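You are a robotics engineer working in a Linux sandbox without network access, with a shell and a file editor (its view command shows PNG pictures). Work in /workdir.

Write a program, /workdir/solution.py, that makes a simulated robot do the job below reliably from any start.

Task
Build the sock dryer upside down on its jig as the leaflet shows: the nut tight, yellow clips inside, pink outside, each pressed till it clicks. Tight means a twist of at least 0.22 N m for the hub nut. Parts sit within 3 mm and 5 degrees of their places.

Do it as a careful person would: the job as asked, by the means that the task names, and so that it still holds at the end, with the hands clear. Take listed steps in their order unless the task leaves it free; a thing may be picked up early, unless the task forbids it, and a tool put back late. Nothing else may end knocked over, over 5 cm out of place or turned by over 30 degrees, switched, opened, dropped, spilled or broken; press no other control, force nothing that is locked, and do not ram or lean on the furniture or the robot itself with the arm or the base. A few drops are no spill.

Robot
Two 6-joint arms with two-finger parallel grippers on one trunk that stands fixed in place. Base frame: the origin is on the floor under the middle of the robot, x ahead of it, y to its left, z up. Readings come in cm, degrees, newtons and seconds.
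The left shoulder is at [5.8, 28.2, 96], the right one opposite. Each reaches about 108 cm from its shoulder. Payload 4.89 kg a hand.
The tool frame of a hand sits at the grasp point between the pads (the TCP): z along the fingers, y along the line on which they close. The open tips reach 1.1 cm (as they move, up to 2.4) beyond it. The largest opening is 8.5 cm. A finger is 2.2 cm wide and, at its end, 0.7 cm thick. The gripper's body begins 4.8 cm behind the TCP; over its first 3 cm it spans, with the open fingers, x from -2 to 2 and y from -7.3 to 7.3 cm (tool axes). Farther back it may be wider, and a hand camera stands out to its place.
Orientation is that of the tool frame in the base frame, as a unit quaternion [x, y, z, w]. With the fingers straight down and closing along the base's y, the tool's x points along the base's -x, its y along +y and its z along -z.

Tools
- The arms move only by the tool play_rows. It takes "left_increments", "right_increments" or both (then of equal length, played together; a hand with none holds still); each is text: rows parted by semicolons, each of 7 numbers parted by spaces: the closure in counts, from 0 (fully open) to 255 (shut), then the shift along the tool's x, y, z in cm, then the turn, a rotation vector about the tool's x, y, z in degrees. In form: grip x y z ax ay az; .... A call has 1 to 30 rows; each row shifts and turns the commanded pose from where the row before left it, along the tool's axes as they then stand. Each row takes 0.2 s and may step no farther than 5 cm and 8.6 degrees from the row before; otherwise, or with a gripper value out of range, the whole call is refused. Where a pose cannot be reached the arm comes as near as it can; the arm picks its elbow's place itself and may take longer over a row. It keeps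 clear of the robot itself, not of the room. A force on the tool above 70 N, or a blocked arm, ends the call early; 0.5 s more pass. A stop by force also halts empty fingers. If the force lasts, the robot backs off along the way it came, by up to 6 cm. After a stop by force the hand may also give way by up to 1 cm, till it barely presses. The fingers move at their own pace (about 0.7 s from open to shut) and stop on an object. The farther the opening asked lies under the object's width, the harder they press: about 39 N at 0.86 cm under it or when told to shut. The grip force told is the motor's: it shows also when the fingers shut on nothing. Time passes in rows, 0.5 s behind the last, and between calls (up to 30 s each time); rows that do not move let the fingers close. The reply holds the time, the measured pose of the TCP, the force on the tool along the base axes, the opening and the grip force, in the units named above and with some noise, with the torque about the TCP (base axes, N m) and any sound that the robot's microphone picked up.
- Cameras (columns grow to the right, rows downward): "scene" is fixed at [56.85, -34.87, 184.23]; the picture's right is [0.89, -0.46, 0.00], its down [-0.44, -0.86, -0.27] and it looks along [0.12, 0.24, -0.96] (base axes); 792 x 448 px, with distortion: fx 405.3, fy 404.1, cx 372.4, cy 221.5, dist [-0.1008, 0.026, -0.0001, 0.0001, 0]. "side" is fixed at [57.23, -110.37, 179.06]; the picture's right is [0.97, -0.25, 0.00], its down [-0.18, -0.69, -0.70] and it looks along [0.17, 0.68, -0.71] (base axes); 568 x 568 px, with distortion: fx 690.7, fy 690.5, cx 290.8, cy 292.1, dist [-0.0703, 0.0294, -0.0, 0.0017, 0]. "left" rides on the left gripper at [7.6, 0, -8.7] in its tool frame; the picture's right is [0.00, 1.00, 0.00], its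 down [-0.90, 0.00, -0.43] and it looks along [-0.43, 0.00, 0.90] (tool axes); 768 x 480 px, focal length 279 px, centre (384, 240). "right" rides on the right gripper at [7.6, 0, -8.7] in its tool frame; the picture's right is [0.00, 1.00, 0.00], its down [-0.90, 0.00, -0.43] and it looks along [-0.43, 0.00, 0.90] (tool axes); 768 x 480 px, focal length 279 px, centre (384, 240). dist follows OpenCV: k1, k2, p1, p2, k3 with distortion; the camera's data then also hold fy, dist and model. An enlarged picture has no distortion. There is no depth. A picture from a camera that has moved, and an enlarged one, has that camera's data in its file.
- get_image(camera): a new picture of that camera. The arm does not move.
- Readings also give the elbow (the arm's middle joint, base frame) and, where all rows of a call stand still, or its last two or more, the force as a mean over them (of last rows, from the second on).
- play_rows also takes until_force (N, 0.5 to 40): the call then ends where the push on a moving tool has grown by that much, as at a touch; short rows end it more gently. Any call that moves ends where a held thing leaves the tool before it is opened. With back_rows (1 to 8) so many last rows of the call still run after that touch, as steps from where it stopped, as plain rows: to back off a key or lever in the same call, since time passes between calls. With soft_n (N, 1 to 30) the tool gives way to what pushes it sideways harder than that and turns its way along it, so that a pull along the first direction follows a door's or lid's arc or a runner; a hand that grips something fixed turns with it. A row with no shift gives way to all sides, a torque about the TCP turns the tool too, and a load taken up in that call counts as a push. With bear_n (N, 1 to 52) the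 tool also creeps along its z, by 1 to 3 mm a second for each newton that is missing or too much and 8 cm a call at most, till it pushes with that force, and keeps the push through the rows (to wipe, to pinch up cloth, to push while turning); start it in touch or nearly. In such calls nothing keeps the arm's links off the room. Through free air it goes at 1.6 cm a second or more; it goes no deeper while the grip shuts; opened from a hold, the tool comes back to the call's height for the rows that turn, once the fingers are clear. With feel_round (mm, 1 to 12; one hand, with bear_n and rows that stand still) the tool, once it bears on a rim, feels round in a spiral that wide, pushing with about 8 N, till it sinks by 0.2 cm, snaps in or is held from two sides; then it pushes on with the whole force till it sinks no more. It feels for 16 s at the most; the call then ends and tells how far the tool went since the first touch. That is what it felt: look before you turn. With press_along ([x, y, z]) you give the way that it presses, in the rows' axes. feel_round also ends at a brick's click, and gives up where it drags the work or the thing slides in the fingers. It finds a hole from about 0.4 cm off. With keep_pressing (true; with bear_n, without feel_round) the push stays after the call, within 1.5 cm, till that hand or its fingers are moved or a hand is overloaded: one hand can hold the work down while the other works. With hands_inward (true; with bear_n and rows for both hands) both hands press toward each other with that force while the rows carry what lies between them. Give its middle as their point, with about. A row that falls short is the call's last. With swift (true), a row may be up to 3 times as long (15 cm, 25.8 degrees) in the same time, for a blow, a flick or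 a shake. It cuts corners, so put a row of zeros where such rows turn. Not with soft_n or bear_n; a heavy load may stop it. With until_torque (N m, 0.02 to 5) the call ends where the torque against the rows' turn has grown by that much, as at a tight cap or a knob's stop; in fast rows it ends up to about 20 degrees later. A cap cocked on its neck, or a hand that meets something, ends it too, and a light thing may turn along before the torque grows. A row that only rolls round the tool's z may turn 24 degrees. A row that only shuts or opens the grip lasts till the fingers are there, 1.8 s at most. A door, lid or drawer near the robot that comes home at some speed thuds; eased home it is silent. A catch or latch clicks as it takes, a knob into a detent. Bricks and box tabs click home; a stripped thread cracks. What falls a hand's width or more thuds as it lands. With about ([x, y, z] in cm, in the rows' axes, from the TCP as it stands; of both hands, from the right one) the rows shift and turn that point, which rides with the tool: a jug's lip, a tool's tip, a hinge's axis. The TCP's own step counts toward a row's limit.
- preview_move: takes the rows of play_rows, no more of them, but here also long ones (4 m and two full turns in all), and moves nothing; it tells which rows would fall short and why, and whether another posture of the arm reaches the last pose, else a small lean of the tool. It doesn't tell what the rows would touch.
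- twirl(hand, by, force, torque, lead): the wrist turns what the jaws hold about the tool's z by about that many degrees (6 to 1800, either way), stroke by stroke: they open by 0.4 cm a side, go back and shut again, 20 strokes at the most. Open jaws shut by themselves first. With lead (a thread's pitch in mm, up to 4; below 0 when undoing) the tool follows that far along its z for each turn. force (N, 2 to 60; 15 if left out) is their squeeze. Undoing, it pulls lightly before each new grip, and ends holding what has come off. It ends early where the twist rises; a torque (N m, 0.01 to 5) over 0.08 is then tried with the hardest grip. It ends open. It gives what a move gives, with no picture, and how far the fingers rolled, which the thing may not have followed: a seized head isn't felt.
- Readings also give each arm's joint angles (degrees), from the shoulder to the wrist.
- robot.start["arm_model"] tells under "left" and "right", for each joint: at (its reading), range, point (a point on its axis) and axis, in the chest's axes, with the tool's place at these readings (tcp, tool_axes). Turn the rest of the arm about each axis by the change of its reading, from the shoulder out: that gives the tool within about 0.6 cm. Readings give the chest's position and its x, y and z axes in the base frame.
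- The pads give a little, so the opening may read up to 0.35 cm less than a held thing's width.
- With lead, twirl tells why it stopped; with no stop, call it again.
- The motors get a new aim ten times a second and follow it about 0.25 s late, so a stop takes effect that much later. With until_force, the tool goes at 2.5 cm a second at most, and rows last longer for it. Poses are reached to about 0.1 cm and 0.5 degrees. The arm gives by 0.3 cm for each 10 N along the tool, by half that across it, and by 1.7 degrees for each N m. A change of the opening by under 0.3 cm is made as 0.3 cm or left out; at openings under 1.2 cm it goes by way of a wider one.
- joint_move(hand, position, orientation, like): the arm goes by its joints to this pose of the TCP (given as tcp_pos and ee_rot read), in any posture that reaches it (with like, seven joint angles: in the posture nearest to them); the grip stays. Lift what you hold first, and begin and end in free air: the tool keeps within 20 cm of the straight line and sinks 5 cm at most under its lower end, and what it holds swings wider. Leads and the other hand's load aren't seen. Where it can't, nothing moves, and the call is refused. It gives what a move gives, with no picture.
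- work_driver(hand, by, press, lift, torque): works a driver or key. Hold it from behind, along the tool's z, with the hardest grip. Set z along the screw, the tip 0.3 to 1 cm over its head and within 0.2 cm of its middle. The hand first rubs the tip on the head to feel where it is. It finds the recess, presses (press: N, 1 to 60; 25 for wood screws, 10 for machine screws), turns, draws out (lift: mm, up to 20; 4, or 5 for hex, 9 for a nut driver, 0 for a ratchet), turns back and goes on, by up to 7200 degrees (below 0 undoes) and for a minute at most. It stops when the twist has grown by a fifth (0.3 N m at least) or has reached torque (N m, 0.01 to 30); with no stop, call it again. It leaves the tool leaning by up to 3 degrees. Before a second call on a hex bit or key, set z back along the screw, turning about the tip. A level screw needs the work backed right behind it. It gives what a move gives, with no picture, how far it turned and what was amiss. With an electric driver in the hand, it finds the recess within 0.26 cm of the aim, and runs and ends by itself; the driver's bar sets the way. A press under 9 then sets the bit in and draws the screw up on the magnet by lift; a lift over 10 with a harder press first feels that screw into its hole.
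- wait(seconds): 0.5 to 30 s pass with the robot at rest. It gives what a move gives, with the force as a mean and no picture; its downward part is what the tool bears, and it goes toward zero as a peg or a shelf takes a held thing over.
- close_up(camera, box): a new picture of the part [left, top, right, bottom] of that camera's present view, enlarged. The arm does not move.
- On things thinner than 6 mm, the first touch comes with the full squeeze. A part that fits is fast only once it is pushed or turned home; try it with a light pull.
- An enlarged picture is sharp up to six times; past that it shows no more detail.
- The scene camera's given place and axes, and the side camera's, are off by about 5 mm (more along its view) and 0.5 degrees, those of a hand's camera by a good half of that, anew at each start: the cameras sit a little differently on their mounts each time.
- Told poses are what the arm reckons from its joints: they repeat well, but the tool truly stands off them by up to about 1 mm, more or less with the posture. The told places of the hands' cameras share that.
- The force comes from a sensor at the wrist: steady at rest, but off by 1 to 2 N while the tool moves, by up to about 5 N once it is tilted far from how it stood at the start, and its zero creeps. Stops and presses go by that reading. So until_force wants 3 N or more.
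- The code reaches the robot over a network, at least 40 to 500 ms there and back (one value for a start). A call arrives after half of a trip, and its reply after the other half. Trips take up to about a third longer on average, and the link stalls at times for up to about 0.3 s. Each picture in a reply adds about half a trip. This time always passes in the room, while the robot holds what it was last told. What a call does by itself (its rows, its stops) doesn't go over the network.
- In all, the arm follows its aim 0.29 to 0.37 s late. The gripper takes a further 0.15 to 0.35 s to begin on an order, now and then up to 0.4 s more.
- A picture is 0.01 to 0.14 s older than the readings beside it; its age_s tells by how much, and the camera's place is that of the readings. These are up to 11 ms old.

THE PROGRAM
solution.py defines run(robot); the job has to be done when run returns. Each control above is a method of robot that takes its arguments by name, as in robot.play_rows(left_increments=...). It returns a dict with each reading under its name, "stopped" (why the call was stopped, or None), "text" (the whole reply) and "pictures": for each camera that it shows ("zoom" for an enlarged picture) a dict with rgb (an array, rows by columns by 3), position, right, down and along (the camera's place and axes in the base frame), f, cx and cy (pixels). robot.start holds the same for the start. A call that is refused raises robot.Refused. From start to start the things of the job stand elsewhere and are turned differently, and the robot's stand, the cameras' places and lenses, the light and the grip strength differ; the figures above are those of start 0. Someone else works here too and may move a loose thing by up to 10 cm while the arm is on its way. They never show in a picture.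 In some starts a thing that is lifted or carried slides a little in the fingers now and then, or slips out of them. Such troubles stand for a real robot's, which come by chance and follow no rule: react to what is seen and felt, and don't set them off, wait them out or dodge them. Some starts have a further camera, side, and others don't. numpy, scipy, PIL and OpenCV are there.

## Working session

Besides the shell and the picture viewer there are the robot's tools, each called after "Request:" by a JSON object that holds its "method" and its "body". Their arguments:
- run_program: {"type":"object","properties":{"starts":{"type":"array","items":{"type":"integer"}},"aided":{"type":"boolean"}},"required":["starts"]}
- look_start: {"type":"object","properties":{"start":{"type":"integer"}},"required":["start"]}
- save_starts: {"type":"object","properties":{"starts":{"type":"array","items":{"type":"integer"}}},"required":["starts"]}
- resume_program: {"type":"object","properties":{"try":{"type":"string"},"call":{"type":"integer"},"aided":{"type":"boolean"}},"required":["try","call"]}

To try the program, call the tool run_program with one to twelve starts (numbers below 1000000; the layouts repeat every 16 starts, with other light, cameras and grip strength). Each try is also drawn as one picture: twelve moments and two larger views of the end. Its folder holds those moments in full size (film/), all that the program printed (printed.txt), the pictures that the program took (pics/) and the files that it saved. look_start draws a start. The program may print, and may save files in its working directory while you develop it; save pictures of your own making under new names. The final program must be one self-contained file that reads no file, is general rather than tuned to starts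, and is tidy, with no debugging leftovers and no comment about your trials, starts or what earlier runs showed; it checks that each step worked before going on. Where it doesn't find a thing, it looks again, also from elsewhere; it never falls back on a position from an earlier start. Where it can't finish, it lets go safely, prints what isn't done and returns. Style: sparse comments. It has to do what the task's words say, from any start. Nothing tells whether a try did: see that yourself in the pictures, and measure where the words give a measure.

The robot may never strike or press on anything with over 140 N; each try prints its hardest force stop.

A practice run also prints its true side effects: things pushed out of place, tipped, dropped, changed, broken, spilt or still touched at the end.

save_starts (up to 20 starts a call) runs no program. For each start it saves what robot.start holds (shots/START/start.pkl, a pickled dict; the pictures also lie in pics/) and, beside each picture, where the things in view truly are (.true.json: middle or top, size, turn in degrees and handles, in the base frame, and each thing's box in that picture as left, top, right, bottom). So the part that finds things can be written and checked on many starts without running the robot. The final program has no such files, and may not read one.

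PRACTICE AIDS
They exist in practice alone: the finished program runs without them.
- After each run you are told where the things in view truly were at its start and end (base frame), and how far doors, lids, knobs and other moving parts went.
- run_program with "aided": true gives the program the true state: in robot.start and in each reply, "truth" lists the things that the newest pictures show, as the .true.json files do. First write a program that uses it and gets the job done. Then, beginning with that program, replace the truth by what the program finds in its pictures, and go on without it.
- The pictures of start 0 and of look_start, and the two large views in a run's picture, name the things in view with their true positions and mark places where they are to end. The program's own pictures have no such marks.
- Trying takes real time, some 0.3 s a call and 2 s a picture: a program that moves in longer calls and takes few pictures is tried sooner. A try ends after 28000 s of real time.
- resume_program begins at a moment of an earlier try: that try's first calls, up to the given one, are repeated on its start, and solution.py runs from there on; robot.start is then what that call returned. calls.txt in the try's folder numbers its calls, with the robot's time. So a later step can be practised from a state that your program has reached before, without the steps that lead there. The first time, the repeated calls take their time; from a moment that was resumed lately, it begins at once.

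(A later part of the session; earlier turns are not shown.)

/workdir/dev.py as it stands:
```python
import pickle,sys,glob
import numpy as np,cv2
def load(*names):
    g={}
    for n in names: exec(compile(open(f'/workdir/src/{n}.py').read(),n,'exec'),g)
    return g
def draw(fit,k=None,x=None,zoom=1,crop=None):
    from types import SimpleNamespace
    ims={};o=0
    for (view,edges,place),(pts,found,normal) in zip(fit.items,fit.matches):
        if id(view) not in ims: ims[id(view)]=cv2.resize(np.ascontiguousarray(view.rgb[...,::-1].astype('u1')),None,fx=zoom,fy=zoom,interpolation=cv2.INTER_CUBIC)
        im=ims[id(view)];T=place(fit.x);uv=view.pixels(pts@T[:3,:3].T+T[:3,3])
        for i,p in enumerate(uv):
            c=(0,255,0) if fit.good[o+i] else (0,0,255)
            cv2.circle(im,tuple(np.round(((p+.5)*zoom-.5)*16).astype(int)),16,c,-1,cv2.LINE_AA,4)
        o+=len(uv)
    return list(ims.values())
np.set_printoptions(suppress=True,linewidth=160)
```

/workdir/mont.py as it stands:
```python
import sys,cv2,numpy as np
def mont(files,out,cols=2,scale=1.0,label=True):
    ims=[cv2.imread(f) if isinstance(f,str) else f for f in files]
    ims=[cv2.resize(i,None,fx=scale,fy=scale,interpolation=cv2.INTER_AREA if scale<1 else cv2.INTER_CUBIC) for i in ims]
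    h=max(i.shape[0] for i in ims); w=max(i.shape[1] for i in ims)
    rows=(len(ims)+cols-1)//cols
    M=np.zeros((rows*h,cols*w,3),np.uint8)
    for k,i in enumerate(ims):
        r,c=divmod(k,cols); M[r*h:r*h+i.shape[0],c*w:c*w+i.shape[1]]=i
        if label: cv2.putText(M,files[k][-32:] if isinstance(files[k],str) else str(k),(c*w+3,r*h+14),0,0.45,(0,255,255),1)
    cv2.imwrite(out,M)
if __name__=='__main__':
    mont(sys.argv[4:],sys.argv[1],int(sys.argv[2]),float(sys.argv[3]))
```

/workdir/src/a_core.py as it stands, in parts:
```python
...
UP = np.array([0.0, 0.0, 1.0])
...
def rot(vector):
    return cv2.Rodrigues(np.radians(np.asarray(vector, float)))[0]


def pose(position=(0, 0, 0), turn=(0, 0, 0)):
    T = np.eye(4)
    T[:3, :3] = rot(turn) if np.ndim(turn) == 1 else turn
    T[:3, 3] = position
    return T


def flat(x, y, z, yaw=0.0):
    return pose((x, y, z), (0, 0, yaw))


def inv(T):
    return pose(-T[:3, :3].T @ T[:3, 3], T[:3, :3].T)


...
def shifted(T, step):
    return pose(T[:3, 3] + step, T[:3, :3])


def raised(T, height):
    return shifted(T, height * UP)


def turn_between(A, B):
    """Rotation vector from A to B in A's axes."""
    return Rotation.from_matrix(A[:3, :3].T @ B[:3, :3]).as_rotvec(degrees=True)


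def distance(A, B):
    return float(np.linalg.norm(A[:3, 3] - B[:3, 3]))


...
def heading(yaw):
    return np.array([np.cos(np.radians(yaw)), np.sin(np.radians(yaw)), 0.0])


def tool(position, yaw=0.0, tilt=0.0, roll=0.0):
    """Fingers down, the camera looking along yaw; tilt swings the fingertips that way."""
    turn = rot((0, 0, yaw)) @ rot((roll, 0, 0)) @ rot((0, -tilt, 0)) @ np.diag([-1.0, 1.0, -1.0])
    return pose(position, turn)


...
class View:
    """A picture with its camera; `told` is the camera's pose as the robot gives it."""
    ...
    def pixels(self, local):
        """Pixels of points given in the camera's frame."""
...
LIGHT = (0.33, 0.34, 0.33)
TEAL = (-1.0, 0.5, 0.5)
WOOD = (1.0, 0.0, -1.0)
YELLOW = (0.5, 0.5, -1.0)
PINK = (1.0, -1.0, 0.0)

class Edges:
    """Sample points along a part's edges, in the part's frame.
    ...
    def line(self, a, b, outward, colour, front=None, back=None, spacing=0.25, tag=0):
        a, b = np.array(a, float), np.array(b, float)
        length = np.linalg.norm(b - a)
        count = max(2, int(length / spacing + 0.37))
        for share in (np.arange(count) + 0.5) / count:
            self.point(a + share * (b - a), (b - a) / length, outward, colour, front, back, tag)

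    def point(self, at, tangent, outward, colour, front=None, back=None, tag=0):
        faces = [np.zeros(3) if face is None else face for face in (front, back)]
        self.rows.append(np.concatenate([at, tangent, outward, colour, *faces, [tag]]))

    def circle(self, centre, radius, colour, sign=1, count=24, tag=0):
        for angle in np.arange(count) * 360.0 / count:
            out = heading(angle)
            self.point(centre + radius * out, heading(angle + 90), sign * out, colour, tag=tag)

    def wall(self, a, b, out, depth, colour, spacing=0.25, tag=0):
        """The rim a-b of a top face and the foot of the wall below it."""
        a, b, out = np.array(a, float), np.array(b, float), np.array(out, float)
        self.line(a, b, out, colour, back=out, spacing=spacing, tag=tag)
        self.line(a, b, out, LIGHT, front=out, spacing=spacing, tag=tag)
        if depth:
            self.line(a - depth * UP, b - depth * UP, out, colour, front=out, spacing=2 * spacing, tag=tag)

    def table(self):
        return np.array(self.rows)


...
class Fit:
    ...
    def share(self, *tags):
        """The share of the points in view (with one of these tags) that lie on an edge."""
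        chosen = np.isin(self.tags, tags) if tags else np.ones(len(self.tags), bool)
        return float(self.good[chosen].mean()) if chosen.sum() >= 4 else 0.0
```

View /workdir/v/a.png

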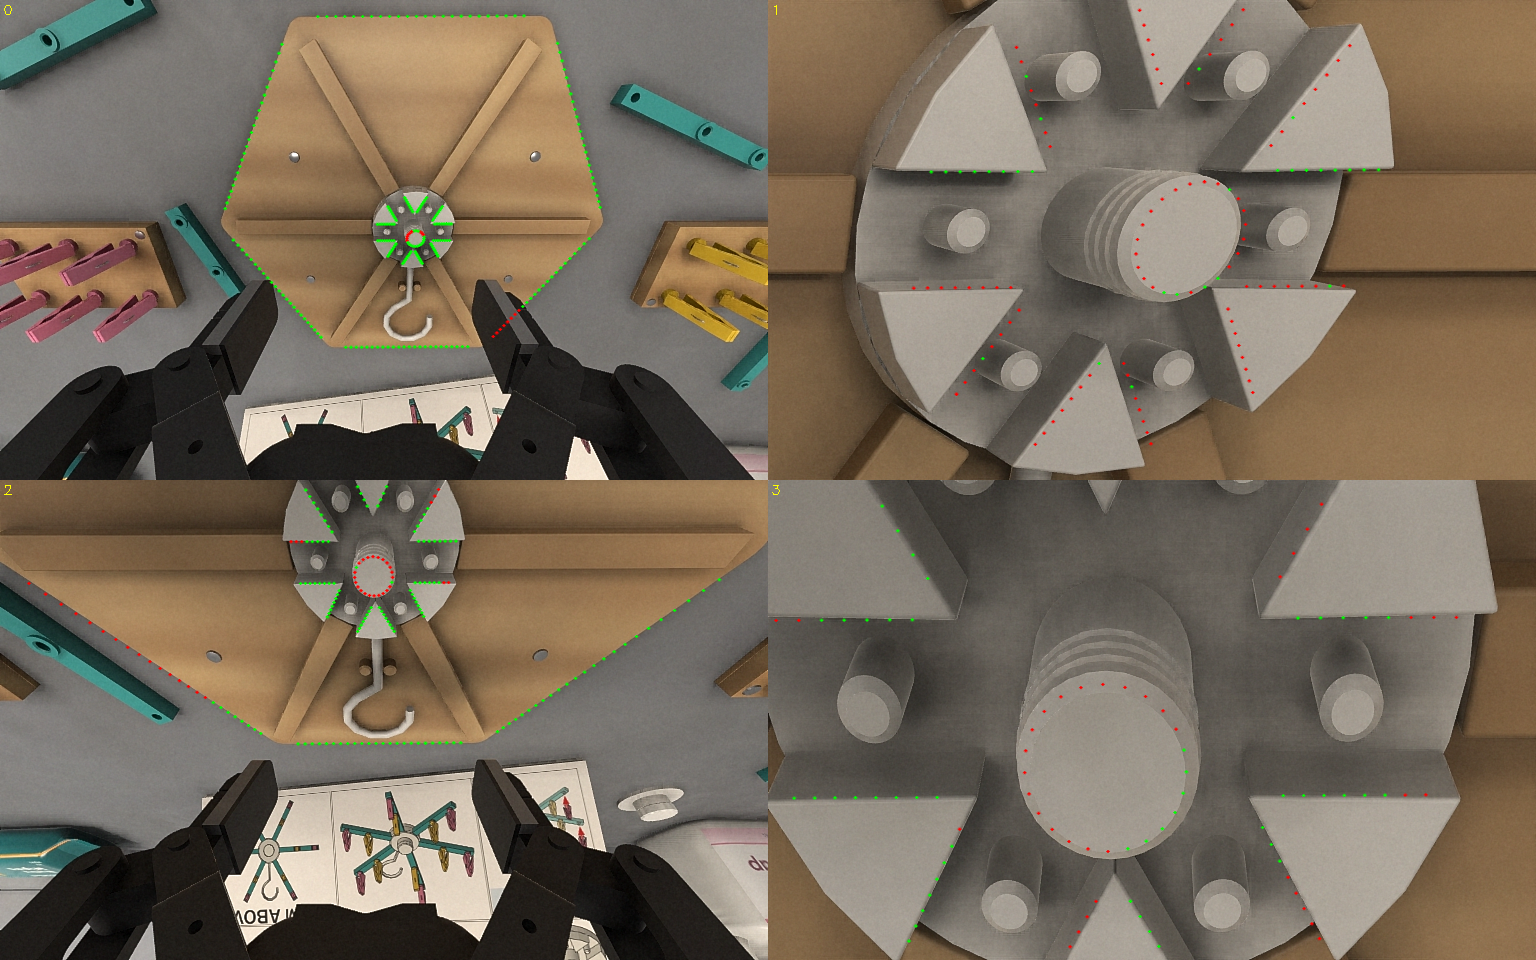

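```bash
cd /workdir; cat >> dev.py <<'E'
def shapefit(G,mk,model,names,x,spread,fixed=(),its=4,reach=(.15,.08)):
    Fit,find_edges,apply=G['Fit'],G['find_edges'],G['apply']
    x0=np.array(x,float);x=x0.copy();spread=np.array(spread,float);names=dict(names)
    for it in range(its):
        E0=model(**names);items=mk(E0);rc=reach[min(it,len(reach)-1)]
        rows=[find_edges(v,p(x),E0,rc) for v,_,p in items]
        def err(x,E): return np.concatenate([np.sum((v.pixels(apply(p(x),E[r[0],:3]))-r[1])*r[2],1) for (v,_,p),r in zip(items,rows)])
        sc=np.concatenate([v.focal[0]/apply(p(x),E0[r[0],:3])[:,2] for (v,_,p),r in zip(items,rows)])
        for k in range(4):
            E=model(**names);e0=err(x,E)
            J=[(err(x+1e-3*u,E)-e0)/1e-3 for u in np.eye(len(x))]+[(err(x,model(**{**names,n:names[n]+1e-5}))-e0)/1e-5 for n in names]
            lim=np.maximum(.6,sc*rc*.6**(k+1))
            J=np.array(J).T;w=np.concatenate([r[3]>5 for r in rows])/(1+(e0/lim)**2)**2/np.maximum(lim,1)**2*4
            pr=np.r_[spread**-2,[1e10 if n in fixed else 1 for n in names]]
            d=-np.linalg.solve(J.T@(J*w[:,None])+np.diag(pr),J.T@(w*e0)+np.r_[(x-x0)/spread**2,np.zeros(len(names))]);x=x+d[:len(x)]
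            for n,dd in zip(names,d[len(x):]):names[n]+=dd
    f=Fit(mk(model(**names)),x,spread,(.06,))
    return x,{k:round(float(v),3) for k,v in names.items()},f
E
cat > cal0.py <<'E'
from dev import *
G=load('a_core');globals().update(G)
from mont import mont
start,log=pickle.load(open(sys.argv[1]+'/log.pkl','rb'))
def jig(ap=15.4,pz=0.8,wz=2.7,ww=0.78,sr=0.8,sz=3.8,pr=2.3,pnz=2.6,pnr=.2,rz=1.6,rw=.7):
    e=Edges()
    for k in range(6):
        o=heading(60*k);t=heading(60*k+90)
        e.wall(ap*o-7.3*t+pz*UP,ap*o+7.3*t+pz*UP,o,0,WOOD,spacing=.6,tag=1)
        s=heading(60*k+30);t=heading(60*k+120)
        for sg in(1,-1):
            e.line(1.6*s+sg*ww*t+wz*UP,3.2*s+sg*ww*t+wz*UP,-sg*t,LIGHT,spacing=.2,tag=2)
            e.line(5*s+sg*rw*t+rz*UP,14*s+sg*rw*t+rz*UP,sg*t,LIGHT,spacing=.6,tag=5)
        e.circle(pr*s+pnz*UP,pnr,LIGHT,count=8,tag=4)
    e.circle(sz*UP,sr,LIGHT,tag=3)
    return e.table()
for hand,x0 in(('right',[.36,.25,0,0,0,.25,78.2,1,0]),('left',[.05,-.25,-.2,0,0,-.2,78.3,1,0])):
    V=[];n=-1
    for nm,k,r in log[:53]:
        if nm in('get_image','close_up') and k['camera']==hand:
            n+=nm=='get_image';V.append((View(list(r['pictures'].values())[0]),n))
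    def mk(E): return [(v,E,(lambda x,v=v,i=i: inv(v.told@pose(x[:3],x[3:6]))@flat(*(np.array([x[6],x[7],74])+x[9+3*i:12+3*i]),x[8]))) for v,i in V]
    x,names,f=shapefit(G,mk,jig,dict(ap=15.4,pz=0.8,wz=2.7,ww=0.78,sr=0.8,sz=3.8,pr=2.3,pnz=2.6,pnr=.2,rz=1.6,rw=.7),x0+[0]*27,[1]*9+[.03]*27,fixed=('pz',),its=6,reach=(.4,.25,.15,.08))
    print(hand,x[:9].round(3),names,[round(f.share(t),2) for t in(1,2,3,4,5)]);print(x[9:].reshape(-1,3).T.round(3))
    if hand=='right': D=draw(f);mont([D[5],D[10]],'v/a.png',2)
E
time python cal0.py runs/005_start4
```

```text
right [ 0.406  0.339 -0.014  0.142 -0.032  0.22  78.221  0.998 -0.014] {'ap': 15.39, 'pz': 0.8, 'wz': 2.727, 'ww': 0.799, 'sr': 0.799, 'sz': 3.979, 'pr': 2.297, 'pnz': 2.647, 'pnr': 0.297, 'rz': 1.593, 'rw': 0.677} [0.92, 0.9, 0.77, 0.74, 0.92]
[[ 0.024  0.019  0.005 -0.013  0.     0.012 -0.046 -0.005  0.004]
 [-0.005 -0.001 -0.006  0.001 -0.033  0.02   0.027 -0.052  0.048]
 [-0.044  0.011 -0.004 -0.004 -0.002  0.008 -0.006 -0.017  0.002]]
left [ 0.082 -0.098 -0.515  0.232 -0.249  0.204 78.387  0.961  0.052] {'ap': 15.404, 'pz': 0.8, 'wz': 2.716, 'ww': 0.8, 'sr': 0.8, 'sz': 3.966, 'pr': 2.3, 'pnz': 2.635, 'pnr': 0.299, 'rz': 1.593, 'rw': 0.677} [0.92, 0.9, 0.72, 0.73, 0.92]
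[[-0.015  0.011  0.002 -0.006  0.007 -0.011  0.005  0.033 -0.026]
 [-0.001 -0.     0.016 -0.008 -0.014  0.008  0.005 -0.013  0.008]
 [-0.008  0.004  0.007  0.015 -0.006 -0.005  0.024  0.003 -0.023]]
real	0m4.843s
user	0m8.959s
sys	0m0.235s
```

```bash
cd /workdir; cat > src/b_parts.py <<'E'


# ---------------------------------------------------------------- the parts

TABLE = 74.0

# Jig: origin on the table under the hub's stud, x along the hook.
PLATE_HALF, PLATE_TOP, RIB_TOP = 15.4, 0.8, 1.6
HUB_RADIUS, HUB_TOP, STUD_TOP = 3.6, 2.72, 4.07
PIN_CIRCLE = 2.3
SPOKES = (30, 90, 150, -150, -90, -30)

# Arm: origin under its pin hole, x toward the sockets.
ARM_START, ARM_END, ARM_HALF, ARM_TOP, COLLAR_TOP = -0.75, 13.75, 0.7, 1.2, 1.4
ARM_MIDDLE = (ARM_START + ARM_END) / 2
SOCKET_AT = {"yellow": 6.85, "pink": 12.5}

# Nut: origin under its middle.
NUT_RADIUS, NUT_FLANGE, KNOB_RADIUS, NUT_TOP = 3.3, 0.4, 1.8, 2.4

# Clip: origin at the peg's tip, z toward the jaws, y across its flat faces.
CLIP_HALF, PEG_LENGTH, CLIP_TOP = 0.65, 1.0, 6.8
CLIP_OUTLINE = ((1.0, 1.8), (0.7, 4.6), (0.25, CLIP_TOP))
CLIP_COLOURS = {"yellow": YELLOW, "pink": PINK}

OUTLINE, SLOT, RIB, PIN, END, HOLE, BORE = range(1, 8)


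def jig_edges():
    edges = Edges()
    for spoke in SPOKES:
        out, side = heading(spoke - 30), heading(spoke + 60)
        middle = PLATE_HALF * out + PLATE_TOP * UP
        edges.wall(middle - 7.3 * side, middle + 7.3 * side, out, 0, WOOD, spacing=0.6, tag=OUTLINE)
        out, side = heading(spoke), heading(spoke + 90)
        for sign in (1, -1):
            slot, rib = 0.8 * sign * side + HUB_TOP * UP, 0.68 * sign * side + RIB_TOP * UP
            edges.line(slot + 1.6 * out, slot + 3.3 * out, -sign * side, LIGHT, spacing=0.15, tag=SLOT)
            edges.line(rib + 5 * out, rib + 14 * out, sign * side, LIGHT, spacing=0.8, tag=RIB)
        edges.circle(PIN_CIRCLE * out + 2.64 * UP, 0.3, LIGHT, count=8, tag=PIN)
    edges.circle(3.97 * UP, 0.8, LIGHT, count=16, tag=PIN)
    return edges.table()


def arm_edges(start=ARM_START, end=ARM_END, half=ARM_HALF, top=ARM_TOP, hole=0.325, s1=6.85, s2=12.5, bore=0.31, bz=1.3):
    edges = Edges()
    for sign in (1, -1):
        edges.wall((start + 0.1, sign * half, top), (end - 0.1, sign * half, top), (0, sign, 0), top, TEAL, tag=OUTLINE)
    for x, sign in ((start, -1), (end, 1)):
        edges.wall((x, -0.6, top), (x, 0.6, top), (sign, 0, 0), top, TEAL, spacing=0.1, tag=END)
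    edges.circle(top * UP, hole, LIGHT, sign=-1, count=20, tag=HOLE)
    for x in (s1, s2):
        edges.circle(np.array([x, 0, bz]), bore, LIGHT, sign=-1, count=20, tag=BORE)
    return edges.table()


JIG_EDGES, ARM_EDGES = jig_edges(), arm_edges()
E
cat > src/c_hand.py <<'E'


# ---------------------------------------------------------------- the robot

SHOULDER_X, SHOULDER_Y, SHOULDER_Z = 6.0, 42.0, 96.0
ARM_LENGTH, WRIST_SIDE, WRIST_AHEAD, HAND_LENGTH = 81.7, 13.4, 10.0, 24.22
ROLL_LIMIT = 168.0
FINGER_REACH, FINGER_HALF = 2.4, 1.1
SHUT = 0.0


def posture(side, T):
    """The reach left over, the last joint's angle and the wrist's points for a tool pose."""
    sign = 1 if side == "left" else -1
    shoulder = np.array([SHOULDER_X, sign * SHOULDER_Y, SHOULDER_Z])
    wrist = T[:3, 3] - HAND_LENGTH * T[:3, 2] - shoulder
    azimuth = np.arctan2(wrist[1], wrist[0]) + sign * np.arcsin(WRIST_SIDE / max(np.hypot(*wrist[:2]), 20))
    across = np.array([-np.sin(azimuth), np.cos(azimuth), 0.0])
    z = T[:3, 2]
    ahead = np.array([-z[2] * across[1], z[2] * across[0], z[0] * across[1] - z[1] * across[0]])
    ahead /= np.linalg.norm(ahead)
    inner = wrist - WRIST_AHEAD * ahead
    outer = inner + sign * WRIST_SIDE * across
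    roll = np.degrees(np.arctan2(T[:3, 1] @ ahead, -T[:3, 0] @ ahead))
    return ARM_LENGTH - np.linalg.norm(outer), roll, (inner + shoulder, outer + shoulder)


def reaches(side, T, spare=0.5):
    left_over, roll, _ = posture(side, T)
    return left_over > spare and abs(roll) < ROLL_LIMIT


def within_reach(side, T, spare=0.5):
    """The pose, drawn toward the shoulder as far as is needed."""
    for _ in range(6):
        left_over, _, (_, outer) = posture(side, T)
        if left_over >= spare:
            break
        inward = np.array([SHOULDER_X, SHOULDER_Y if side == "left" else -SHOULDER_Y, outer[2]]) - outer
        T = shifted(T, (spare - left_over + 0.05) * inward / np.linalg.norm(inward))
    return T


class Hand:
    def __init__(self, robot, side):
        self.robot, self.side = robot, side
        self.opening = 8.5
        self.correction = np.eye(4)
        self.mounts = []
        self.read(robot.start)

    def read(self, reply):
        self.pose = pose(reply[self.side + "_tcp_pos"],
                         Rotation.from_quat(reply[self.side + "_ee_rot"]).as_matrix())
        self.force = np.array(reply[self.side + "_wrist_force"], float)
        self.torque = np.array(reply[self.side + "_ft_torque"], float)
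        self.width = reply[self.side + "_gripper_width"]
        self.squeeze = reply[self.side + "_grasp_force"]
        self.stopped, self.text = reply.get("stopped"), reply["text"]
        return reply

    def play(self, poses, **options):
        """Goes through the poses, one row each. Returns False if the move was stopped."""
        counts = int(round(np.clip(255 * (1 - self.opening / 8.53), 0, 255)))
        rows, last = [], self.pose
        for T in poses:
            step = np.concatenate([apply(inv(last), T[:3, 3]), turn_between(last, T)])
            rows.append(" ".join([str(counts)] + [f"{value:.4f}" for value in step]))
            last = T
        for first in range(0, len(rows), 30):
            self.read(self.robot.play_rows(**{self.side + "_increments": ";".join(rows[first:first + 30])}, **options))
            if self.stopped:
                return False
        return True

    def line(self, start, goal, step=4.0):
        """Poses along a straight line; the last joint turns the way that its range allows."""
        swing = np.cross(start[:3, 2], goal[:3, 2])
        swing *= np.degrees(np.arccos(np.clip(start[:3, 2] @ goal[:3, 2], -1, 1))) / max(np.linalg.norm(swing), 1e-9)
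        roll_from, roll_to = posture(self.side, start)[1], posture(self.side, goal)[1]

        def between(share):
            T = pose(start[:3, 3] + share * (goal[:3, 3] - start[:3, 3]), rot(share * swing) @ start[:3, :3])
            missing = roll_from + share * (roll_to - roll_from) - posture(self.side, T)[1]
            return T @ pose(turn=(0, 0, missing))

        count = max(1, int(np.ceil(distance(start, goal) / step)))
        while True:
            poses = [between((k + 1) / count) for k in range(count - 1)] + [goal]
            turns = [np.linalg.norm(turn_between(a, b)) for a, b in zip([start] + poses, poses)]
            if max(turns) < 8.3 and abs(roll_to - roll_from) < 30 * count:
                return poses
            count = max(count + 1, int(sum(turns) / 8.3))

    def move(self, *goals, step=4.0, settle=0, **options):
        poses, last = [], self.pose
        for goal in goals:
            poses += self.line(last, goal, step)
            last = goal
        return self.play(poses + [last] * settle, **options)

    def set_opening(self, opening):
        self.opening = opening
        self.play([self.pose] * 2)

    def look(self, at=None, size=None):
        """A picture from the hand's camera; with `at`, enlarged to about `size` cm around that point."""
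        if at is None:
            picture = self.robot.get_image(camera=self.side)["pictures"][self.side]
        else:
            local = apply(inv(self.camera()), at)
            half = np.clip(0.5 * size * self.focal / local[2] * np.array([1.6, 1.0]), (64, 40), (384, 240))
            middle = np.clip(self.centre + self.focal * local[:2] / local[2], half, 2 * self.centre - half)
            box = [int(v) for v in np.concatenate([middle - half, middle + half])]
            picture = self.robot.close_up(camera=self.side, box=box)["pictures"]["zoom"]
        view = View(picture, self.correction)
        if at is None:
            self.focal, self.centre = view.focal[0], view.centre + 0.5
        self.mounts.append(inv(self.pose) @ view.told)
        view.tcp = self.pose = view.told @ inv(self.mount())
        return view

    def mount(self):
        turn = Rotation.from_matrix([T[:3, :3] for T in self.mounts]).mean().as_matrix()
        return pose(np.median([T[:3, 3] for T in self.mounts], 0), turn)

    def camera(self):
        return self.pose @ self.mount() @ self.correction
E
python - <<'E'
import re
s=open('/workdir/src/a_core.py').read()
s=s.replace("YELLOW = (0.5, 0.5, -1.0)","YELLOW = (0.25, 0.25, -1.0)").replace("PINK = (1.0, -1.0, 0.0)","PINK = (0.45, -1.0, 0.35)")
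open('/workdir/src/a_core.py','w').write(s)
E
cat > src/dev_rec.py <<'E'

import pickle, time, traceback
np.set_printoptions(suppress=True, linewidth=200, precision=3)
_log = open('log.txt', 'w')
def dbg(*a):
    _log.write(' '.join(str(round(float(v), 3)) if isinstance(v, (float, np.floating)) else str(v) for v in a) + '\n'); _log.flush()
class Rec:
    def __init__(s, robot):
        s._r = robot; s.start = robot.start; s.Refused = robot.Refused; s.log = []; s.n = 0
    def __getattr__(s, n):
        f = getattr(s._r, n)
        def g(**k):
            r = f(**k); s.n += 1
            s.log.append((n, k, {a: b for a, b in r.items()}))
            if 'truth' in r: s.truth = r['truth']
            extra = [l for l in r['text'].split('\n') if not l.startswith(('left_', 'right_', 'chest', 't: ', 'taken', 'truth')) and 'joints allow' not in l and 'times; it has' not in l]
            h = 'left' if 'left_increments' in k or k.get('hand') == 'left' else 'right'
            if 't' in r:
                dbg('   #%d' % s.n, n[:5], h[0], 't', r['t'], r[h + '_tcp_pos'], 'F', r[h + '_wrist_force'], 'M', r[h + '_ft_torque'], 'w', r[h + '_gripper_width'], r[h + '_grasp_force'], {a: b for a, b in k.items() if 'incr' not in a and a != 'hand'} or '', r['stopped'] or '', extra or '')
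            else: dbg('   #%d' % s.n, n, k.get('camera'))
            return r
        return g
    def save(s): pickle.dump((s.start, s.log), open('log.pkl', 'wb'))
E
cat > t1.py <<'E'
def calib(h,hub):
    sg=1 if h.side=='left' else -1
    p=hub+[-3,4*sg,16];V=[]
    for T in (tool(p,-100),tool(p,0),tool(p,100),tool(hub+[5,-2*sg,12],-25*sg,25)):
        h.move(T,settle=1);V.append(h.look())
    it=[(v,JIG_EDGES,lambda x,v=v:inv(v.told@pose(x[:3],x[3:6]))@flat(x[6],x[7],TABLE,x[8])) for v in V]
    f=Fit(it,[0,0,0,0,0,0,hub[0],hub[1],0],[.4]*6+[1,1,3],(1.,.6,.3,.15,.08))
    h.correction=pose(f.x[:3],f.x[3:6]);h.jig=flat(f.x[6],f.x[7],TABLE,f.x[8])
    dbg('calib',f.x,f.share())
def fit_flat(views,E,T,reaches=(.6,.3,.15,.08),sp=(1,1,.05,5)):
    f=Fit([(v,E,lambda x,v=v:inv(v.camera)@T@flat(*x)) for v in views],[0]*4,sp,reaches)
    return T@flat(*f.x),f
def fit_held(views,E,T,reaches=(.4,.2,.1,.06),sp=(.3,.1,.3,1,3,1)):
    f=Fit([(v,E,lambda x,v=v:inv(v.camera)@v.tcp@T@pose(x[:3],x[3:])) for v in views],[0]*6,sp,reaches)
    return T@pose(f.x[:3],f.x[3:]),f
def run(robot):
    robot=Rec(robot)
    try: main(robot)
    except Exception: dbg(traceback.format_exc())
    robot.save()
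def main(robot):
    R=Hand(robot,'right');L=Hand(robot,'left')
    calib(R,np.array([78.2,1,74]))
    arms=[(64.2,-24.6,-71),(83.5,-17.9,-159),(68.5,-42.5,95)]
    for (x,y,yaw),spoke,cam in zip(arms,(-90,-30,-150),(0,180,180)):
        A=flat(x,y,74,yaw)@flat(-ARM_MIDDLE,0,0)
        G=tool((4,0,2.55),cam)
        if not reaches('right',A@G): G=tool((4,0,2.55),cam+180)
        R.opening=2.8
        R.move(raised(R.pose,3),raised(A@G,14),raised(A@G,7),settle=1)
        v=R.look();A,f=fit_flat([v],ARM_EDGES,A);dbg('arm',f.x,[round(f.share(t),2) for t in(OUTLINE,END,HOLE,BORE)])
        R.look(apply(A,[2,0,1]),8)
        R.move(raised(A@G,2));R.move(A@G,until_force=5)
        R.set_opening(0);held=inv(R.pose)@A
        R.move(raised(R.pose,3),step=1.5)
        seat=R.jig@flat(0,0,0,spoke)@flat(PIN_CIRCLE,0,RIB_TOP)
        R.move(raised(R.pose,10),raised(seat@inv(held),10),raised(seat@inv(held),2.5),settle=2)
        for k in range(2):
            v=R.look();z=R.look(apply(seat,[0,0,1]),7)
            H2,f=fit_held([v,z],ARM_EDGES,held);dbg('held',f.x,f.sigma,[round(f.share(t),2) for t in(OUTLINE,END,HOLE,BORE)])
            J,f=fit_flat([v,z],JIG_EDGES,R.jig,(.25,.12,.06),(.2,.2,.1,.3));dbg('jig',f.x,[round(f.share(t),2) for t in(OUTLINE,SLOT,RIB,PIN)])
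            seat=J@flat(0,0,0,spoke)@flat(PIN_CIRCLE,0,RIB_TOP)
            goal=seat@inv(H2)
            R.move(raised(goal,1.5),settle=2);dbg('err',R.pose[:3,3]-goal[:3,3])
        R.move(raised(goal,-.2),step=.2,until_force=4);dbg('err',R.pose[:3,3]-goal[:3,3])
        R.play([R.pose]*3)
        R.move(raised(R.pose,-.3),step=.1,settle=2);dbg('err',R.pose[:3,3]-goal[:3,3])
        R.move(raised(R.pose,.3))
        R.set_opening(2.6)
        R.move(raised(R.pose,5),settle=1)
        v=R.look();z=R.look(apply(seat,[0,0,1]),7)
        A,f=fit_flat([v,z],ARM_EDGES,seat);dbg('placed',f.x,[round(f.share(t),2) for t in(OUTLINE,END,HOLE,BORE)])
E
cat src/a_core.py src/b_parts.py src/c_hand.py src/dev_rec.py t1.py > solution.py
```

```text
(no output)
```

Request:
{"method": "run_program", "body": {"starts": [4], "aided": true}}

```text
start 4: the program ran to its end; ended at 99 s after 75 calls; force stops 0; side effects: none; picture: runs/006_start4/film.png
truly, at the start (base frame, cm): dryer arm middle [70.2, 23.4, 74.7], turned 69.0 degrees; dryer arm middle [64.2, -24.6, 74.7], turned -71.0 degrees; dryer arm middle [93.5, 43.3, 74.7], turned -8.0 degrees; dryer arm middle [83.5, -17.9, 74.7], turned -159.0 degrees; dryer arm middle [73.3, 39.7, 74.7], turned 74.0 degrees; dryer arm middle [68.5, -42.5, 74.7], turned 95.0 degrees; hub nut middle [106.8, 34.5, 75.2], turned -164.0 degrees; yellow sock clip middle [80.0, 38.0, 78.0], turned -90.0 degrees; yellow sock clip middle [80.0, 32.5, 78.0], turned -90.0 degrees; yellow sock clip middle [80.0, 27.0, 78.0], turned -90.0 degrees; yellow sock clip middle [85.6, 38.0, 78.0], turned -90.0 degrees; yellow sock clip middle [85.6, 32.5, 78.0], turned -90.0 degrees; yellow sock clip middle [85.6, 27.0, 78.0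], turned -90.0 degrees; pink sock clip middle [80.0, -25.0, 78.0], turned -90.0 degrees; pink sock clip middle [80.0, -30.5, 78.0], turned -90.0 degrees; pink sock clip middle [80.0, -36.0, 78.0], turned -90.0 degrees
truly, at the end (base frame, cm): dryer arm middle [70.2, 23.4, 74.7], turned 69.0 degrees; dryer arm middle [67.7, -19.4, 74.7], turned -70.0 degrees; dryer arm middle [93.5, 43.3, 74.7], turned -8.0 degrees; dryer arm middle [85.8, -3.4, 76.3], turned -30.0 degrees; dryer arm middle [73.3, 39.7, 74.7], turned 74.0 degrees; dryer arm middle [70.6, -3.4, 76.3], turned -150.0 degrees; hub nut middle [106.8, 34.5, 75.2], turned -164.0 degrees; yellow sock clip middle [80.0, 38.0, 78.0], turned -90.0 degrees; yellow sock clip middle [80.0, 32.5, 78.0], turned -90.0 degrees; yellow sock clip middle [80.0, 27.0, 78.0], turned -90.0 degrees; yellow sock clip middle [85.6, 38.0, 78.0], turned -90.0 degrees; yellow sock clip middle [85.6, 32.5, 78.0], turned -90.0 degrees; yellow sock clip middle [85.6, 27.0, 78.0], turned -90.0 degrees; pink sock clip middle [80.0, -25.0, 78.0], turned -90.0 degrees; pink sock clip middle [80.0, -30.5, 78.0], turned -90.0 degrees; pink sock clip middle [80.0, -36.0, 78.0], turned -90.0 degrees
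```

```bash
cd /workdir; cat $(ls -d runs/* | tail -1)/log.txt | grep -v 'get_image\|close_up' | cut -c1-220
```

```text
   #1 play_ r t 3.5 [75.2, -2.96, 89.95] F [0.4, -0.4, -0.5] M [0.05, 0.05, 0.01] w 8.52 0.1   
   #3 play_ r t 7.1 [75.19, -2.96, 89.96] F [-0.7, -0.5, 0.0] M [0.08, -0.09, 0.01] w 8.52 0.2   
   #5 play_ r t 10.7 [75.29, -3.07, 90.01] F [-0.3, -0.1, 0.3] M [0.02, -0.05, -0.01] w 8.52 0.1   
   #7 play_ r t 13.8 [83.32, 2.98, 85.98] F [-0.1, -3.2, 1.0] M [0.43, 0.02, 0.18] w 8.52 0.1   
calib [ 0.387  0.389 -0.013  0.28   0.057  0.113 78.204  0.982  0.131] 0.938
   #9 play_ r t 18.1 [63.44, -22.25, 83.61] F [0.3, -0.1, 0.2] M [0.03, 0.02, 0.01] w 2.8 0.1   
arm [ 0.036 -0.085 -0.005  0.367] [1.0, 0.8, 1.0, 1.0]
   #12 play_ r t 19.4 [63.4, -22.25, 78.5] F [0.2, -0.4, 0.7] M [0.06, 0.02, 0.01] w 2.8 0.0   
   #13 play_ r t 20.9 [63.35, -22.26, 76.61] F [0.4, -0.4, 0.1] M [0.06, 0.06, 0.02] w 2.8 0.0 {'until_force': 5}  
   #14 play_ r t 22.6 [63.35, -22.26, 76.61] F [0.4, -0.3, 0.1] M [0.05, 0.05, 0.02] w 0.0 37.7   
   #15 play_ r t 23.7 [63.37, -22.24, 79.6] F [0.3, -0.3, -0.3] M [0.05, 0.03, -0.01] w 0.0 37.4   
   #16 play_ r t 27.0 [78.12, -5.23, 80.7] F [0.5, -0.2, 0.4] M [0.02, 0.07, 0.01] w 0.0 37.3   
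held [-0.144 -0.034  0.063  0.11  -0.339  0.012] [0.039 0.023 0.105 0.97  0.451 0.15 ] [0.06, 0.15, 0.38, 0.35]
jig [ 0.011  0.009  0.001 -0.007] [0.75, 0.94, 0.81, 0.78]
   #19 play_ r t 28.5 [78.37, -5.46, 79.63] F [-0.1, -0.5, -0.1] M [0.07, -0.02, 0.01] w 0.0 37.4   
err [ 0.085 -0.017  1.501]
held [ 0.051 -0.015 -0.105  0.038 -0.35  -0.575] [0.04  0.033 0.104 0.978 0.399 0.248] [0.06, 0.29, 0.25, 0.15]
jig [ 0.008 -0.018  0.012 -0.012] [0.7, 0.92, 0.83, 0.87]
   #22 play_ r t 30.1 [78.33, -5.24, 79.83] F [-0.1, -0.4, 0.6] M [0.06, -0.01, 0.0] w 0.0 37.8   
err [0.03  0.036 1.522]
   #23 play_ r t 32.6 [78.35, -5.34, 78.07] F [0.0, -0.6, 0.1] M [0.09, 0.0, 0.02] w 0.0 36.9 {'until_force': 4}  
err [ 0.05  -0.064 -0.238]
   #24 play_ r t 33.9 [78.36, -5.34, 78.09] F [-0.2, -0.7, 0.1] M [0.1, -0.02, 0.02] w 0.0 38.0   
   #25 play_ r t 35.6 [78.34, -5.27, 78.0] F [-1.4, -0.8, 4.5] M [0.01, 0.0, 0.0] w 0.0 37.4   
err [ 0.04   0.006 -0.308]
   #26 play_ r t 36.5 [78.36, -5.3, 78.09] F [-0.2, -0.3, 0.0] M [0.05, -0.03, 0.01] w 0.0 37.4   
   #27 play_ r t 38.0 [78.36, -5.3, 78.1] F [-0.1, -0.2, 0.0] M [0.03, -0.02, 0.01] w 2.6 0.0   
   #28 play_ r t 39.2 [78.37, -5.31, 83.08] F [0.0, -0.5, -0.3] M [0.07, -0.01, -0.01] w 2.6 0.1   
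placed [ 0.528 -0.128  0.012 -1.634] [0.2, 0.15, 0.28, 0.12]
   #31 play_ r t 43.8 [85.82, -17.07, 83.48] F [0.0, -0.4, -0.1] M [0.06, -0.01, 0.02] w 2.88 0.0   
arm [ 0.067 -0.048 -0.011  0.177] [1.0, 1.0, 1.0, 0.78]
   #34 play_ r t 45.1 [85.82, -16.98, 78.54] F [0.8, 0.0, 0.8] M [0.01, 0.11, 0.01] w 2.88 0.0   
   #35 play_ r t 46.6 [85.75, -16.97, 76.61] F [0.5, -0.9, -0.2] M [0.13, 0.07, 0.02] w 2.88 0.1 {'until_force': 5}  
   #36 play_ r t 48.3 [85.75, -16.98, 76.62] F [0.4, -0.6, -0.1] M [0.1, 0.04, 0.01] w 1.4 47.0   
   #37 play_ r t 49.4 [85.79, -16.99, 79.52] F [-0.3, -0.8, -0.9] M [0.11, -0.06, 0.0] w 1.4 46.8   
   #38 play_ r t 54.7 [83.63, -2.13, 80.8] F [0.2, -0.7, 0.1] M [0.1, 0.02, 0.02] w 1.4 46.6   
held [-0.098 -0.014  0.14  -0.16   2.603  0.054] [0.008 0.012 0.008 0.57  0.173 0.033] [0.82, 1.0, 1.0, 0.47]
jig [-0.037  0.026  0.001  0.001] [0.67, 0.21, 0.39, 0.17]
   #41 play_ r t 56.3 [83.77, -2.25, 79.74] F [-0.4, -0.8, 0.4] M [0.12, -0.05, 0.02] w 1.4 47.3   
err [ 0.161 -0.116  1.464]
held [-0.099 -0.017  0.146 -0.223  2.614  0.067] [0.008 0.012 0.008 0.607 0.164 0.033] [0.81, 1.0, 1.0, 0.47]
jig [-0.029  0.032 -0.029 -0.004] [0.76, 0.3, 0.37, 0.21]
   #44 play_ r t 58.0 [83.76, -2.12, 79.73] F [0.4, -0.7, -0.1] M [0.11, 0.04, 0.01] w 1.4 46.6   
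err [0.143 0.009 1.489]
   #45 play_ r t 60.6 [83.69, -2.2, 78.31] F [0.4, -0.6, 1.3] M [0.07, -0.03, 0.02] w 1.4 47.0 {'until_force': 4} stopped in row 9 (right hand): the force on the tool changed by as much as was asked; the commanded pose n
err [ 0.073 -0.071  0.069]
   #46 play_ r t 61.9 [83.69, -2.2, 78.31] F [0.2, -0.8, 1.0] M [0.11, 0.01, 0.01] w 1.4 46.8   
   #47 play_ r t 63.6 [83.65, -2.19, 78.29] F [0.0, -1.1, 4.7] M [-0.06, -0.38, -0.03] w 1.4 47.3   
err [ 0.033 -0.061  0.049]
   #48 play_ r t 64.5 [83.65, -2.19, 78.3] F [0.3, -0.5, 0.4] M [0.06, -0.04, 0.01] w 1.4 46.9   
   #49 play_ r t 66.0 [83.65, -2.19, 78.3] F [0.1, -0.7, -0.4] M [0.1, 0.01, 0.0] w 2.56 0.0   
   #50 play_ r t 67.3 [83.64, -2.17, 83.26] F [0.7, 0.0, 0.8] M [0.02, 0.1, -0.01] w 2.56 0.1   
placed [-0.059 -0.097 -0.009  0.074] [1.0, 1.0, 0.8, 0.47]
   #53 play_ r t 74.2 [69.25, -43.56, 90.3] F [0.0, -0.2, 0.0] M [0.03, 0.01, 0.0] w 2.88 0.0   
   #54 play_ r t 75.7 [68.72, -44.95, 83.4] F [0.6, 0.1, 0.3] M [-0.01, 0.09, 0.01] w 2.88 0.0   
arm [-0.024  0.079 -0.005  0.266] [1.0, 1.0, 1.0, 0.68]
   #57 play_ r t 77.0 [68.76, -44.96, 78.56] F [0.2, -0.6, 0.3] M [0.09, 0.04, 0.01] w 2.88 0.2   
   #58 play_ r t 78.5 [68.67, -44.98, 76.62] F [0.7, -0.7, 0.0] M [0.1, 0.1, 0.02] w 2.88 0.1 {'until_force': 5}  
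   #59 play_ r t 80.2 [68.67, -44.98, 76.62] F [0.4, -0.5, 0.0] M [0.08, 0.05, 0.01] w 1.4 46.2   
   #60 play_ r t 81.3 [68.65, -45.05, 79.56] F [0.2, -0.9, -0.3] M [0.14, 0.03, -0.03] w 1.4 46.9   
   #61 play_ r t 86.4 [72.71, -2.17, 80.88] F [0.3, -0.9, 0.1] M [0.13, 0.04, 0.0] w 1.4 47.2   
held [ 0.019 -0.034 -0.016  0.166 -0.325  0.163] [0.007 0.011 0.008 0.548 0.182 0.031] [0.84, 1.0, 1.0, 0.4]
jig [ 0.032  0.024 -0.017 -0.049] [0.67, 0.25, 0.37, 0.14]
   #64 play_ r t 88.0 [72.73, -2.25, 79.7] F [-0.2, -0.6, 0.2] M [0.09, -0.02, 0.0] w 1.4 46.2   
err [-0.014 -0.098  1.499]
held [ 0.017 -0.036 -0.009  0.129 -0.287  0.187] [0.007 0.012 0.008 0.564 0.172 0.031] [0.82, 1.0, 1.0, 0.5]
jig [ 0.041  0.028 -0.032 -0.047] [0.68, 0.21, 0.33, 0.22]
   #67 play_ r t 89.5 [72.82, -2.13, 79.7] F [0.7, -0.2, 0.1] M [0.04, 0.09, 0.0] w 1.4 46.4   
err [0.067 0.017 1.519]
   #68 play_ r t 92.2 [72.76, -2.17, 78.2] F [0.2, -0.7, 0.4] M [0.1, 0.03, 0.02] w 1.4 46.7 {'until_force': 4} stopped in row 9 (right hand): the force on the tool changed by as much as was asked; the commanded pose now
err [ 0.007 -0.023  0.019]
   #69 play_ r t 93.5 [72.76, -2.17, 78.2] F [0.1, -0.8, 0.5] M [0.11, 0.02, 0.01] w 1.4 46.5   
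   #70 play_ r t 95.4 [72.79, -2.17, 78.2] F [0.5, 0.3, 6.4] M [0.15, 0.02, 0.01] w 1.4 47.4   
err [ 0.037 -0.023  0.019]
   #71 play_ r t 96.2 [72.78, -2.19, 78.2] F [-0.1, -0.8, 0.6] M [0.15, -0.04, 0.01] w 1.4 47.2   
   #72 play_ r t 97.9 [72.78, -2.19, 78.2] F [-0.1, -1.0, 0.3] M [0.15, -0.02, 0.02] w 2.56 0.0   
   #73 play_ r t 99.2 [72.75, -2.23, 83.25] F [0.5, -0.9, 0.7] M [0.12, 0.06, -0.02] w 2.56 0.1   
placed [ 0.035 -0.048  0.006  0.273] [1.0, 1.0, 0.75, 0.53]
```

```bash
cd /workdir; cat >> dev.py <<'E'
def lastrun(): return sorted(glob.glob('/workdir/runs/*'))[-1]
def pics(run=None):
    start,log=pickle.load(open((run or lastrun())+'/log.pkl','rb'))
    return {i+1:list(r['pictures'].values())[0] for i,(n,k,r) in enumerate(log) if r.get('pictures')}
E
cat > show.py <<'E'
from dev import *
from mont import mont
run=sys.argv[1] if sys.argv[1]!='-' else lastrun()
if not run.startswith('/'): run=glob.glob('/workdir/runs/'+run+'*')[0]
P=pics(run);ims=[]
for a in sys.argv[4:]:
    im=np.ascontiguousarray(P[int(a)]['rgb'][...,::-1]);cv2.putText(im,a,(5,30),0,1,(0,255,255),2);ims.append(im)
mont(ims,'v/a.png',int(sys.argv[2]),float(sys.argv[3]),label=False)
E
python show.py - 3 0.65 10 42 43 51 65 66; grep '#45' runs/006_start4/log.txt
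```

```text
   #45 play_ r t 60.6 [83.69, -2.2, 78.31] F [0.4, -0.6, 1.3] M [0.07, -0.03, 0.02] w 1.4 47.0 {'until_force': 4} stopped in row 9 (right hand): the force on the tool changed by as much as was asked; the commanded pose now lies on the row's line, as far along as the tool got ["stopped in row 9 (right hand): the force on the tool changed by as much as was asked; the commanded pose now lies on the row's line, as far along as the tool got"]
```

View /workdir/v/a.png

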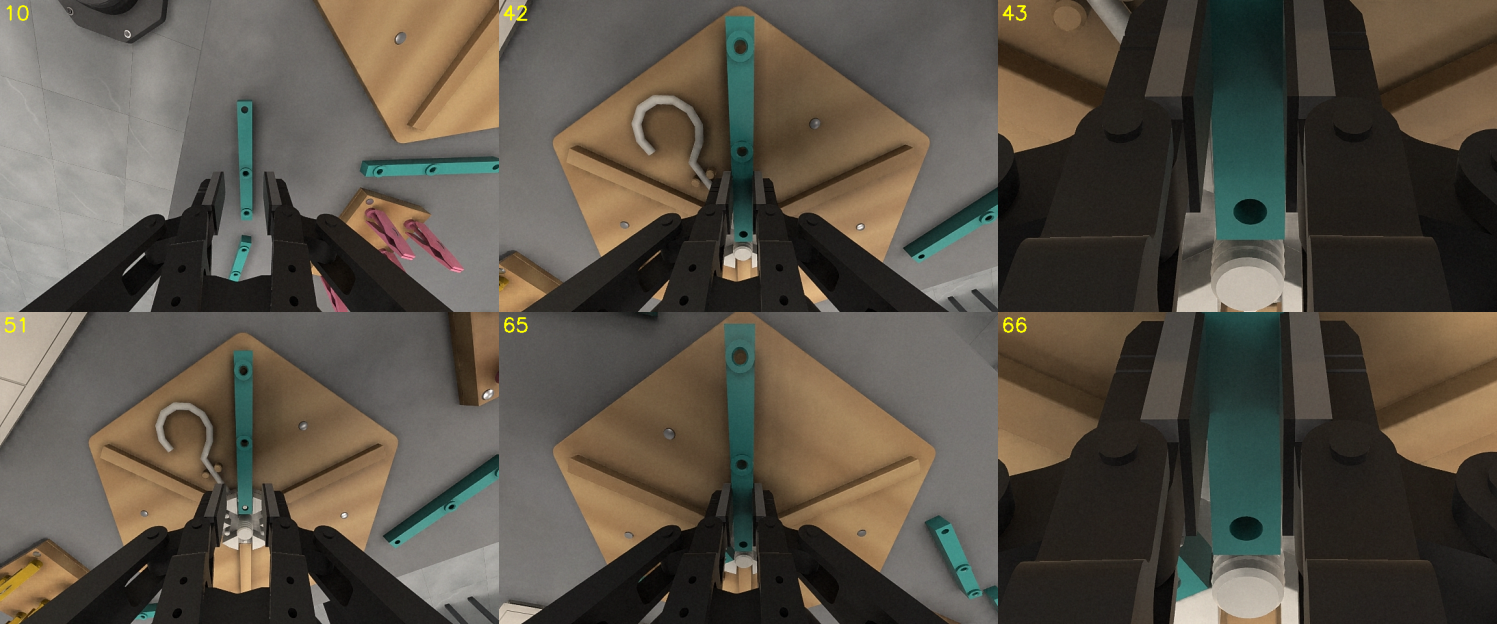

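```bash
cd /workdir; python - <<'E'
s=open('t1.py').read()
s=s[:s.index('def main')]
open('t0.py','w').write(s)
E
cat > t1.py <<'E'
def main(robot):
    R=Hand(robot,'right');L=Hand(robot,'left')
    R.correction=pose([0.387,0.389,-0.013],[0.28,0.057,0.113]);R.jig=flat(78.204,0.982,74,0.131)
    R.opening=2.8
    R.move(raised(R.pose,8));R.look()
    for d in ([0,.04,0],[0,-.04,0],[.04,0,0],[-.04,0,0]):
        for k in range(5): R.move(shifted(R.pose,d))
    robot.wait(seconds=3)
    for (cx,cy),spoke,tilt,sock in (((80,-25),-150,0,12.5),((80,-30.5),-30,22,12.5)):
        C=flat(cx,cy,74.6,-90)
        G=tool((0,0,5.8),0 if tilt else 180,tilt)
        if tilt: C=flat(cx,cy,74.6,90)
        R.opening=2.8
        R.move(raised(R.pose,3),raised(C@G,12),raised(C@G,4),settle=1)
        R.look();R.look(apply(C,[0,0,3.4]),8)
        R.move(C@G,until_force=5)
        R.look(apply(C,[0,0,3.4]),8)
        R.set_opening(0);held=inv(R.pose)@C
        R.look(apply(C,[0,0,3.4]),8)
        R.move(raised(R.pose,2),step=.5)
        R.move(raised(R.pose,7),settle=1)
        R.look(apply(R.pose@held,[0,0,3.4]),8)
        seat=R.jig@flat(0,0,0,spoke)@flat(PIN_CIRCLE,0,RIB_TOP)
        def sk(A): return A@flat(sock,0,COLLAR_TOP,0)
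        R.move(raised(sk(seat)@inv(held),9),raised(sk(seat)@inv(held),3),settle=2)
        v=R.look();z=R.look(apply(sk(seat),[0,0,2]),8)
        A,f=fit_flat([v,z],ARM_EDGES,seat);dbg('placed',f.x,[round(f.share(t),2) for t in(OUTLINE,END,HOLE,BORE)])
        goal=sk(A)@inv(held)
        R.move(raised(goal,1),settle=1);R.move(raised(goal,.6),settle=1);R.move(raised(goal,.3),settle=1);dbg('err',R.pose[:3,3]-goal[:3,3])
        R.look(apply(sk(seat),[0,0,2]),8)
        R.move(raised(goal,-1.2),step=.15,until_force=4);dbg('err',R.pose[:3,3]-goal[:3,3])
        R.look(apply(sk(seat),[0,0,2]),8)
        for k in range(12):
            R.move(raised(R.pose,-.15));dbg('err',R.pose[:3,3]-goal[:3,3])
            if R.force[2]>45: break
        R.look(apply(sk(seat),[0,0,2]),8)
        R.move(raised(R.pose,.15*k))
        R.set_opening(2.6)
        R.move(raised(R.pose,5),settle=1)
        v=R.look();z=R.look(apply(sk(seat),[0,0,3]),8)
        R.move(raised(R.pose,4))
E
cat src/a_core.py src/b_parts.py src/c_hand.py src/dev_rec.py t0.py t1.py > solution.py; sed -i "s/r\['stopped'\] or '', extra or '')/extra or '')/" src/dev_rec.py
```

```text
(no output)
```

Request:
{"method": "resume_program", "body": {"try": "runs/006_start4", "call": 73, "aided": true}}

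```text
start 4: the program ran to its end; ended at 194 s after 99 calls; force stops 0; side effects: none; picture: runs/007_start4/film.png
truly, at the start (base frame, cm): dryer arm middle [70.2, 23.4, 74.7], turned 69.0 degrees; dryer arm middle [64.2, -24.6, 74.7], turned -71.0 degrees; dryer arm middle [93.5, 43.3, 74.7], turned -8.0 degrees; dryer arm middle [83.5, -17.9, 74.7], turned -159.0 degrees; dryer arm middle [73.3, 39.7, 74.7], turned 74.0 degrees; dryer arm middle [68.5, -42.5, 74.7], turned 95.0 degrees; hub nut middle [106.8, 34.5, 75.2], turned -164.0 degrees; yellow sock clip middle [80.0, 38.0, 78.0], turned -90.0 degrees; yellow sock clip middle [80.0, 32.5, 78.0], turned -90.0 degrees; yellow sock clip middle [80.0, 27.0, 78.0], turned -90.0 degrees; yellow sock clip middle [85.6, 38.0, 78.0], turned -90.0 degrees; yellow sock clip middle [85.6, 32.5, 78.0], turned -90.0 degrees; yellow sock clip middle [85.6, 27.0, 78.0], turned -90.0 degrees; pink sock clip middle [80.0, -25.0, 78.0], turned -90.0 degrees; pink sock clip middle [80.0, -30.5, 78.0], turned -90.0 degrees; pink sock clip middle [80.0, -36.0, 78.0], turned -90.0 degrees
truly, at the end (base frame, cm): dryer arm middle [70.2, 23.4, 74.7], turned 69.0 degrees; dryer arm middle [67.7, -19.4, 74.7], turned -70.0 degrees; dryer arm middle [93.5, 43.3, 74.7], turned -8.0 degrees; dryer arm middle [85.8, -3.5, 76.3], turned -30.0 degrees; dryer arm middle [73.3, 39.7, 74.7], turned 74.0 degrees; dryer arm middle [70.7, -3.4, 76.3], turned -150.0 degrees; hub nut middle [106.8, 34.5, 75.2], turned -164.0 degrees; yellow sock clip middle [80.0, 38.0, 78.0], turned -90.0 degrees; yellow sock clip middle [80.0, 32.5, 78.0], turned -90.0 degrees; yellow sock clip middle [80.0, 27.0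, 78.0], turned -90.0 degrees; yellow sock clip middle [85.6, 38.0, 78.0], turned -90.0 degrees; yellow sock clip middle [85.6, 32.5, 78.0], turned -90.0 degrees; yellow sock clip middle [85.6, 27.0, 78.0], turned -90.0 degrees; pink sock clip middle [65.5, -6.4, 79.4], turned -150.0 degrees; pink sock clip middle [90.9, -6.5, 79.5], turned 151.0 degrees; pink sock clip middle [80.0, -36.0, 78.0], turned -90.0 degrees
```

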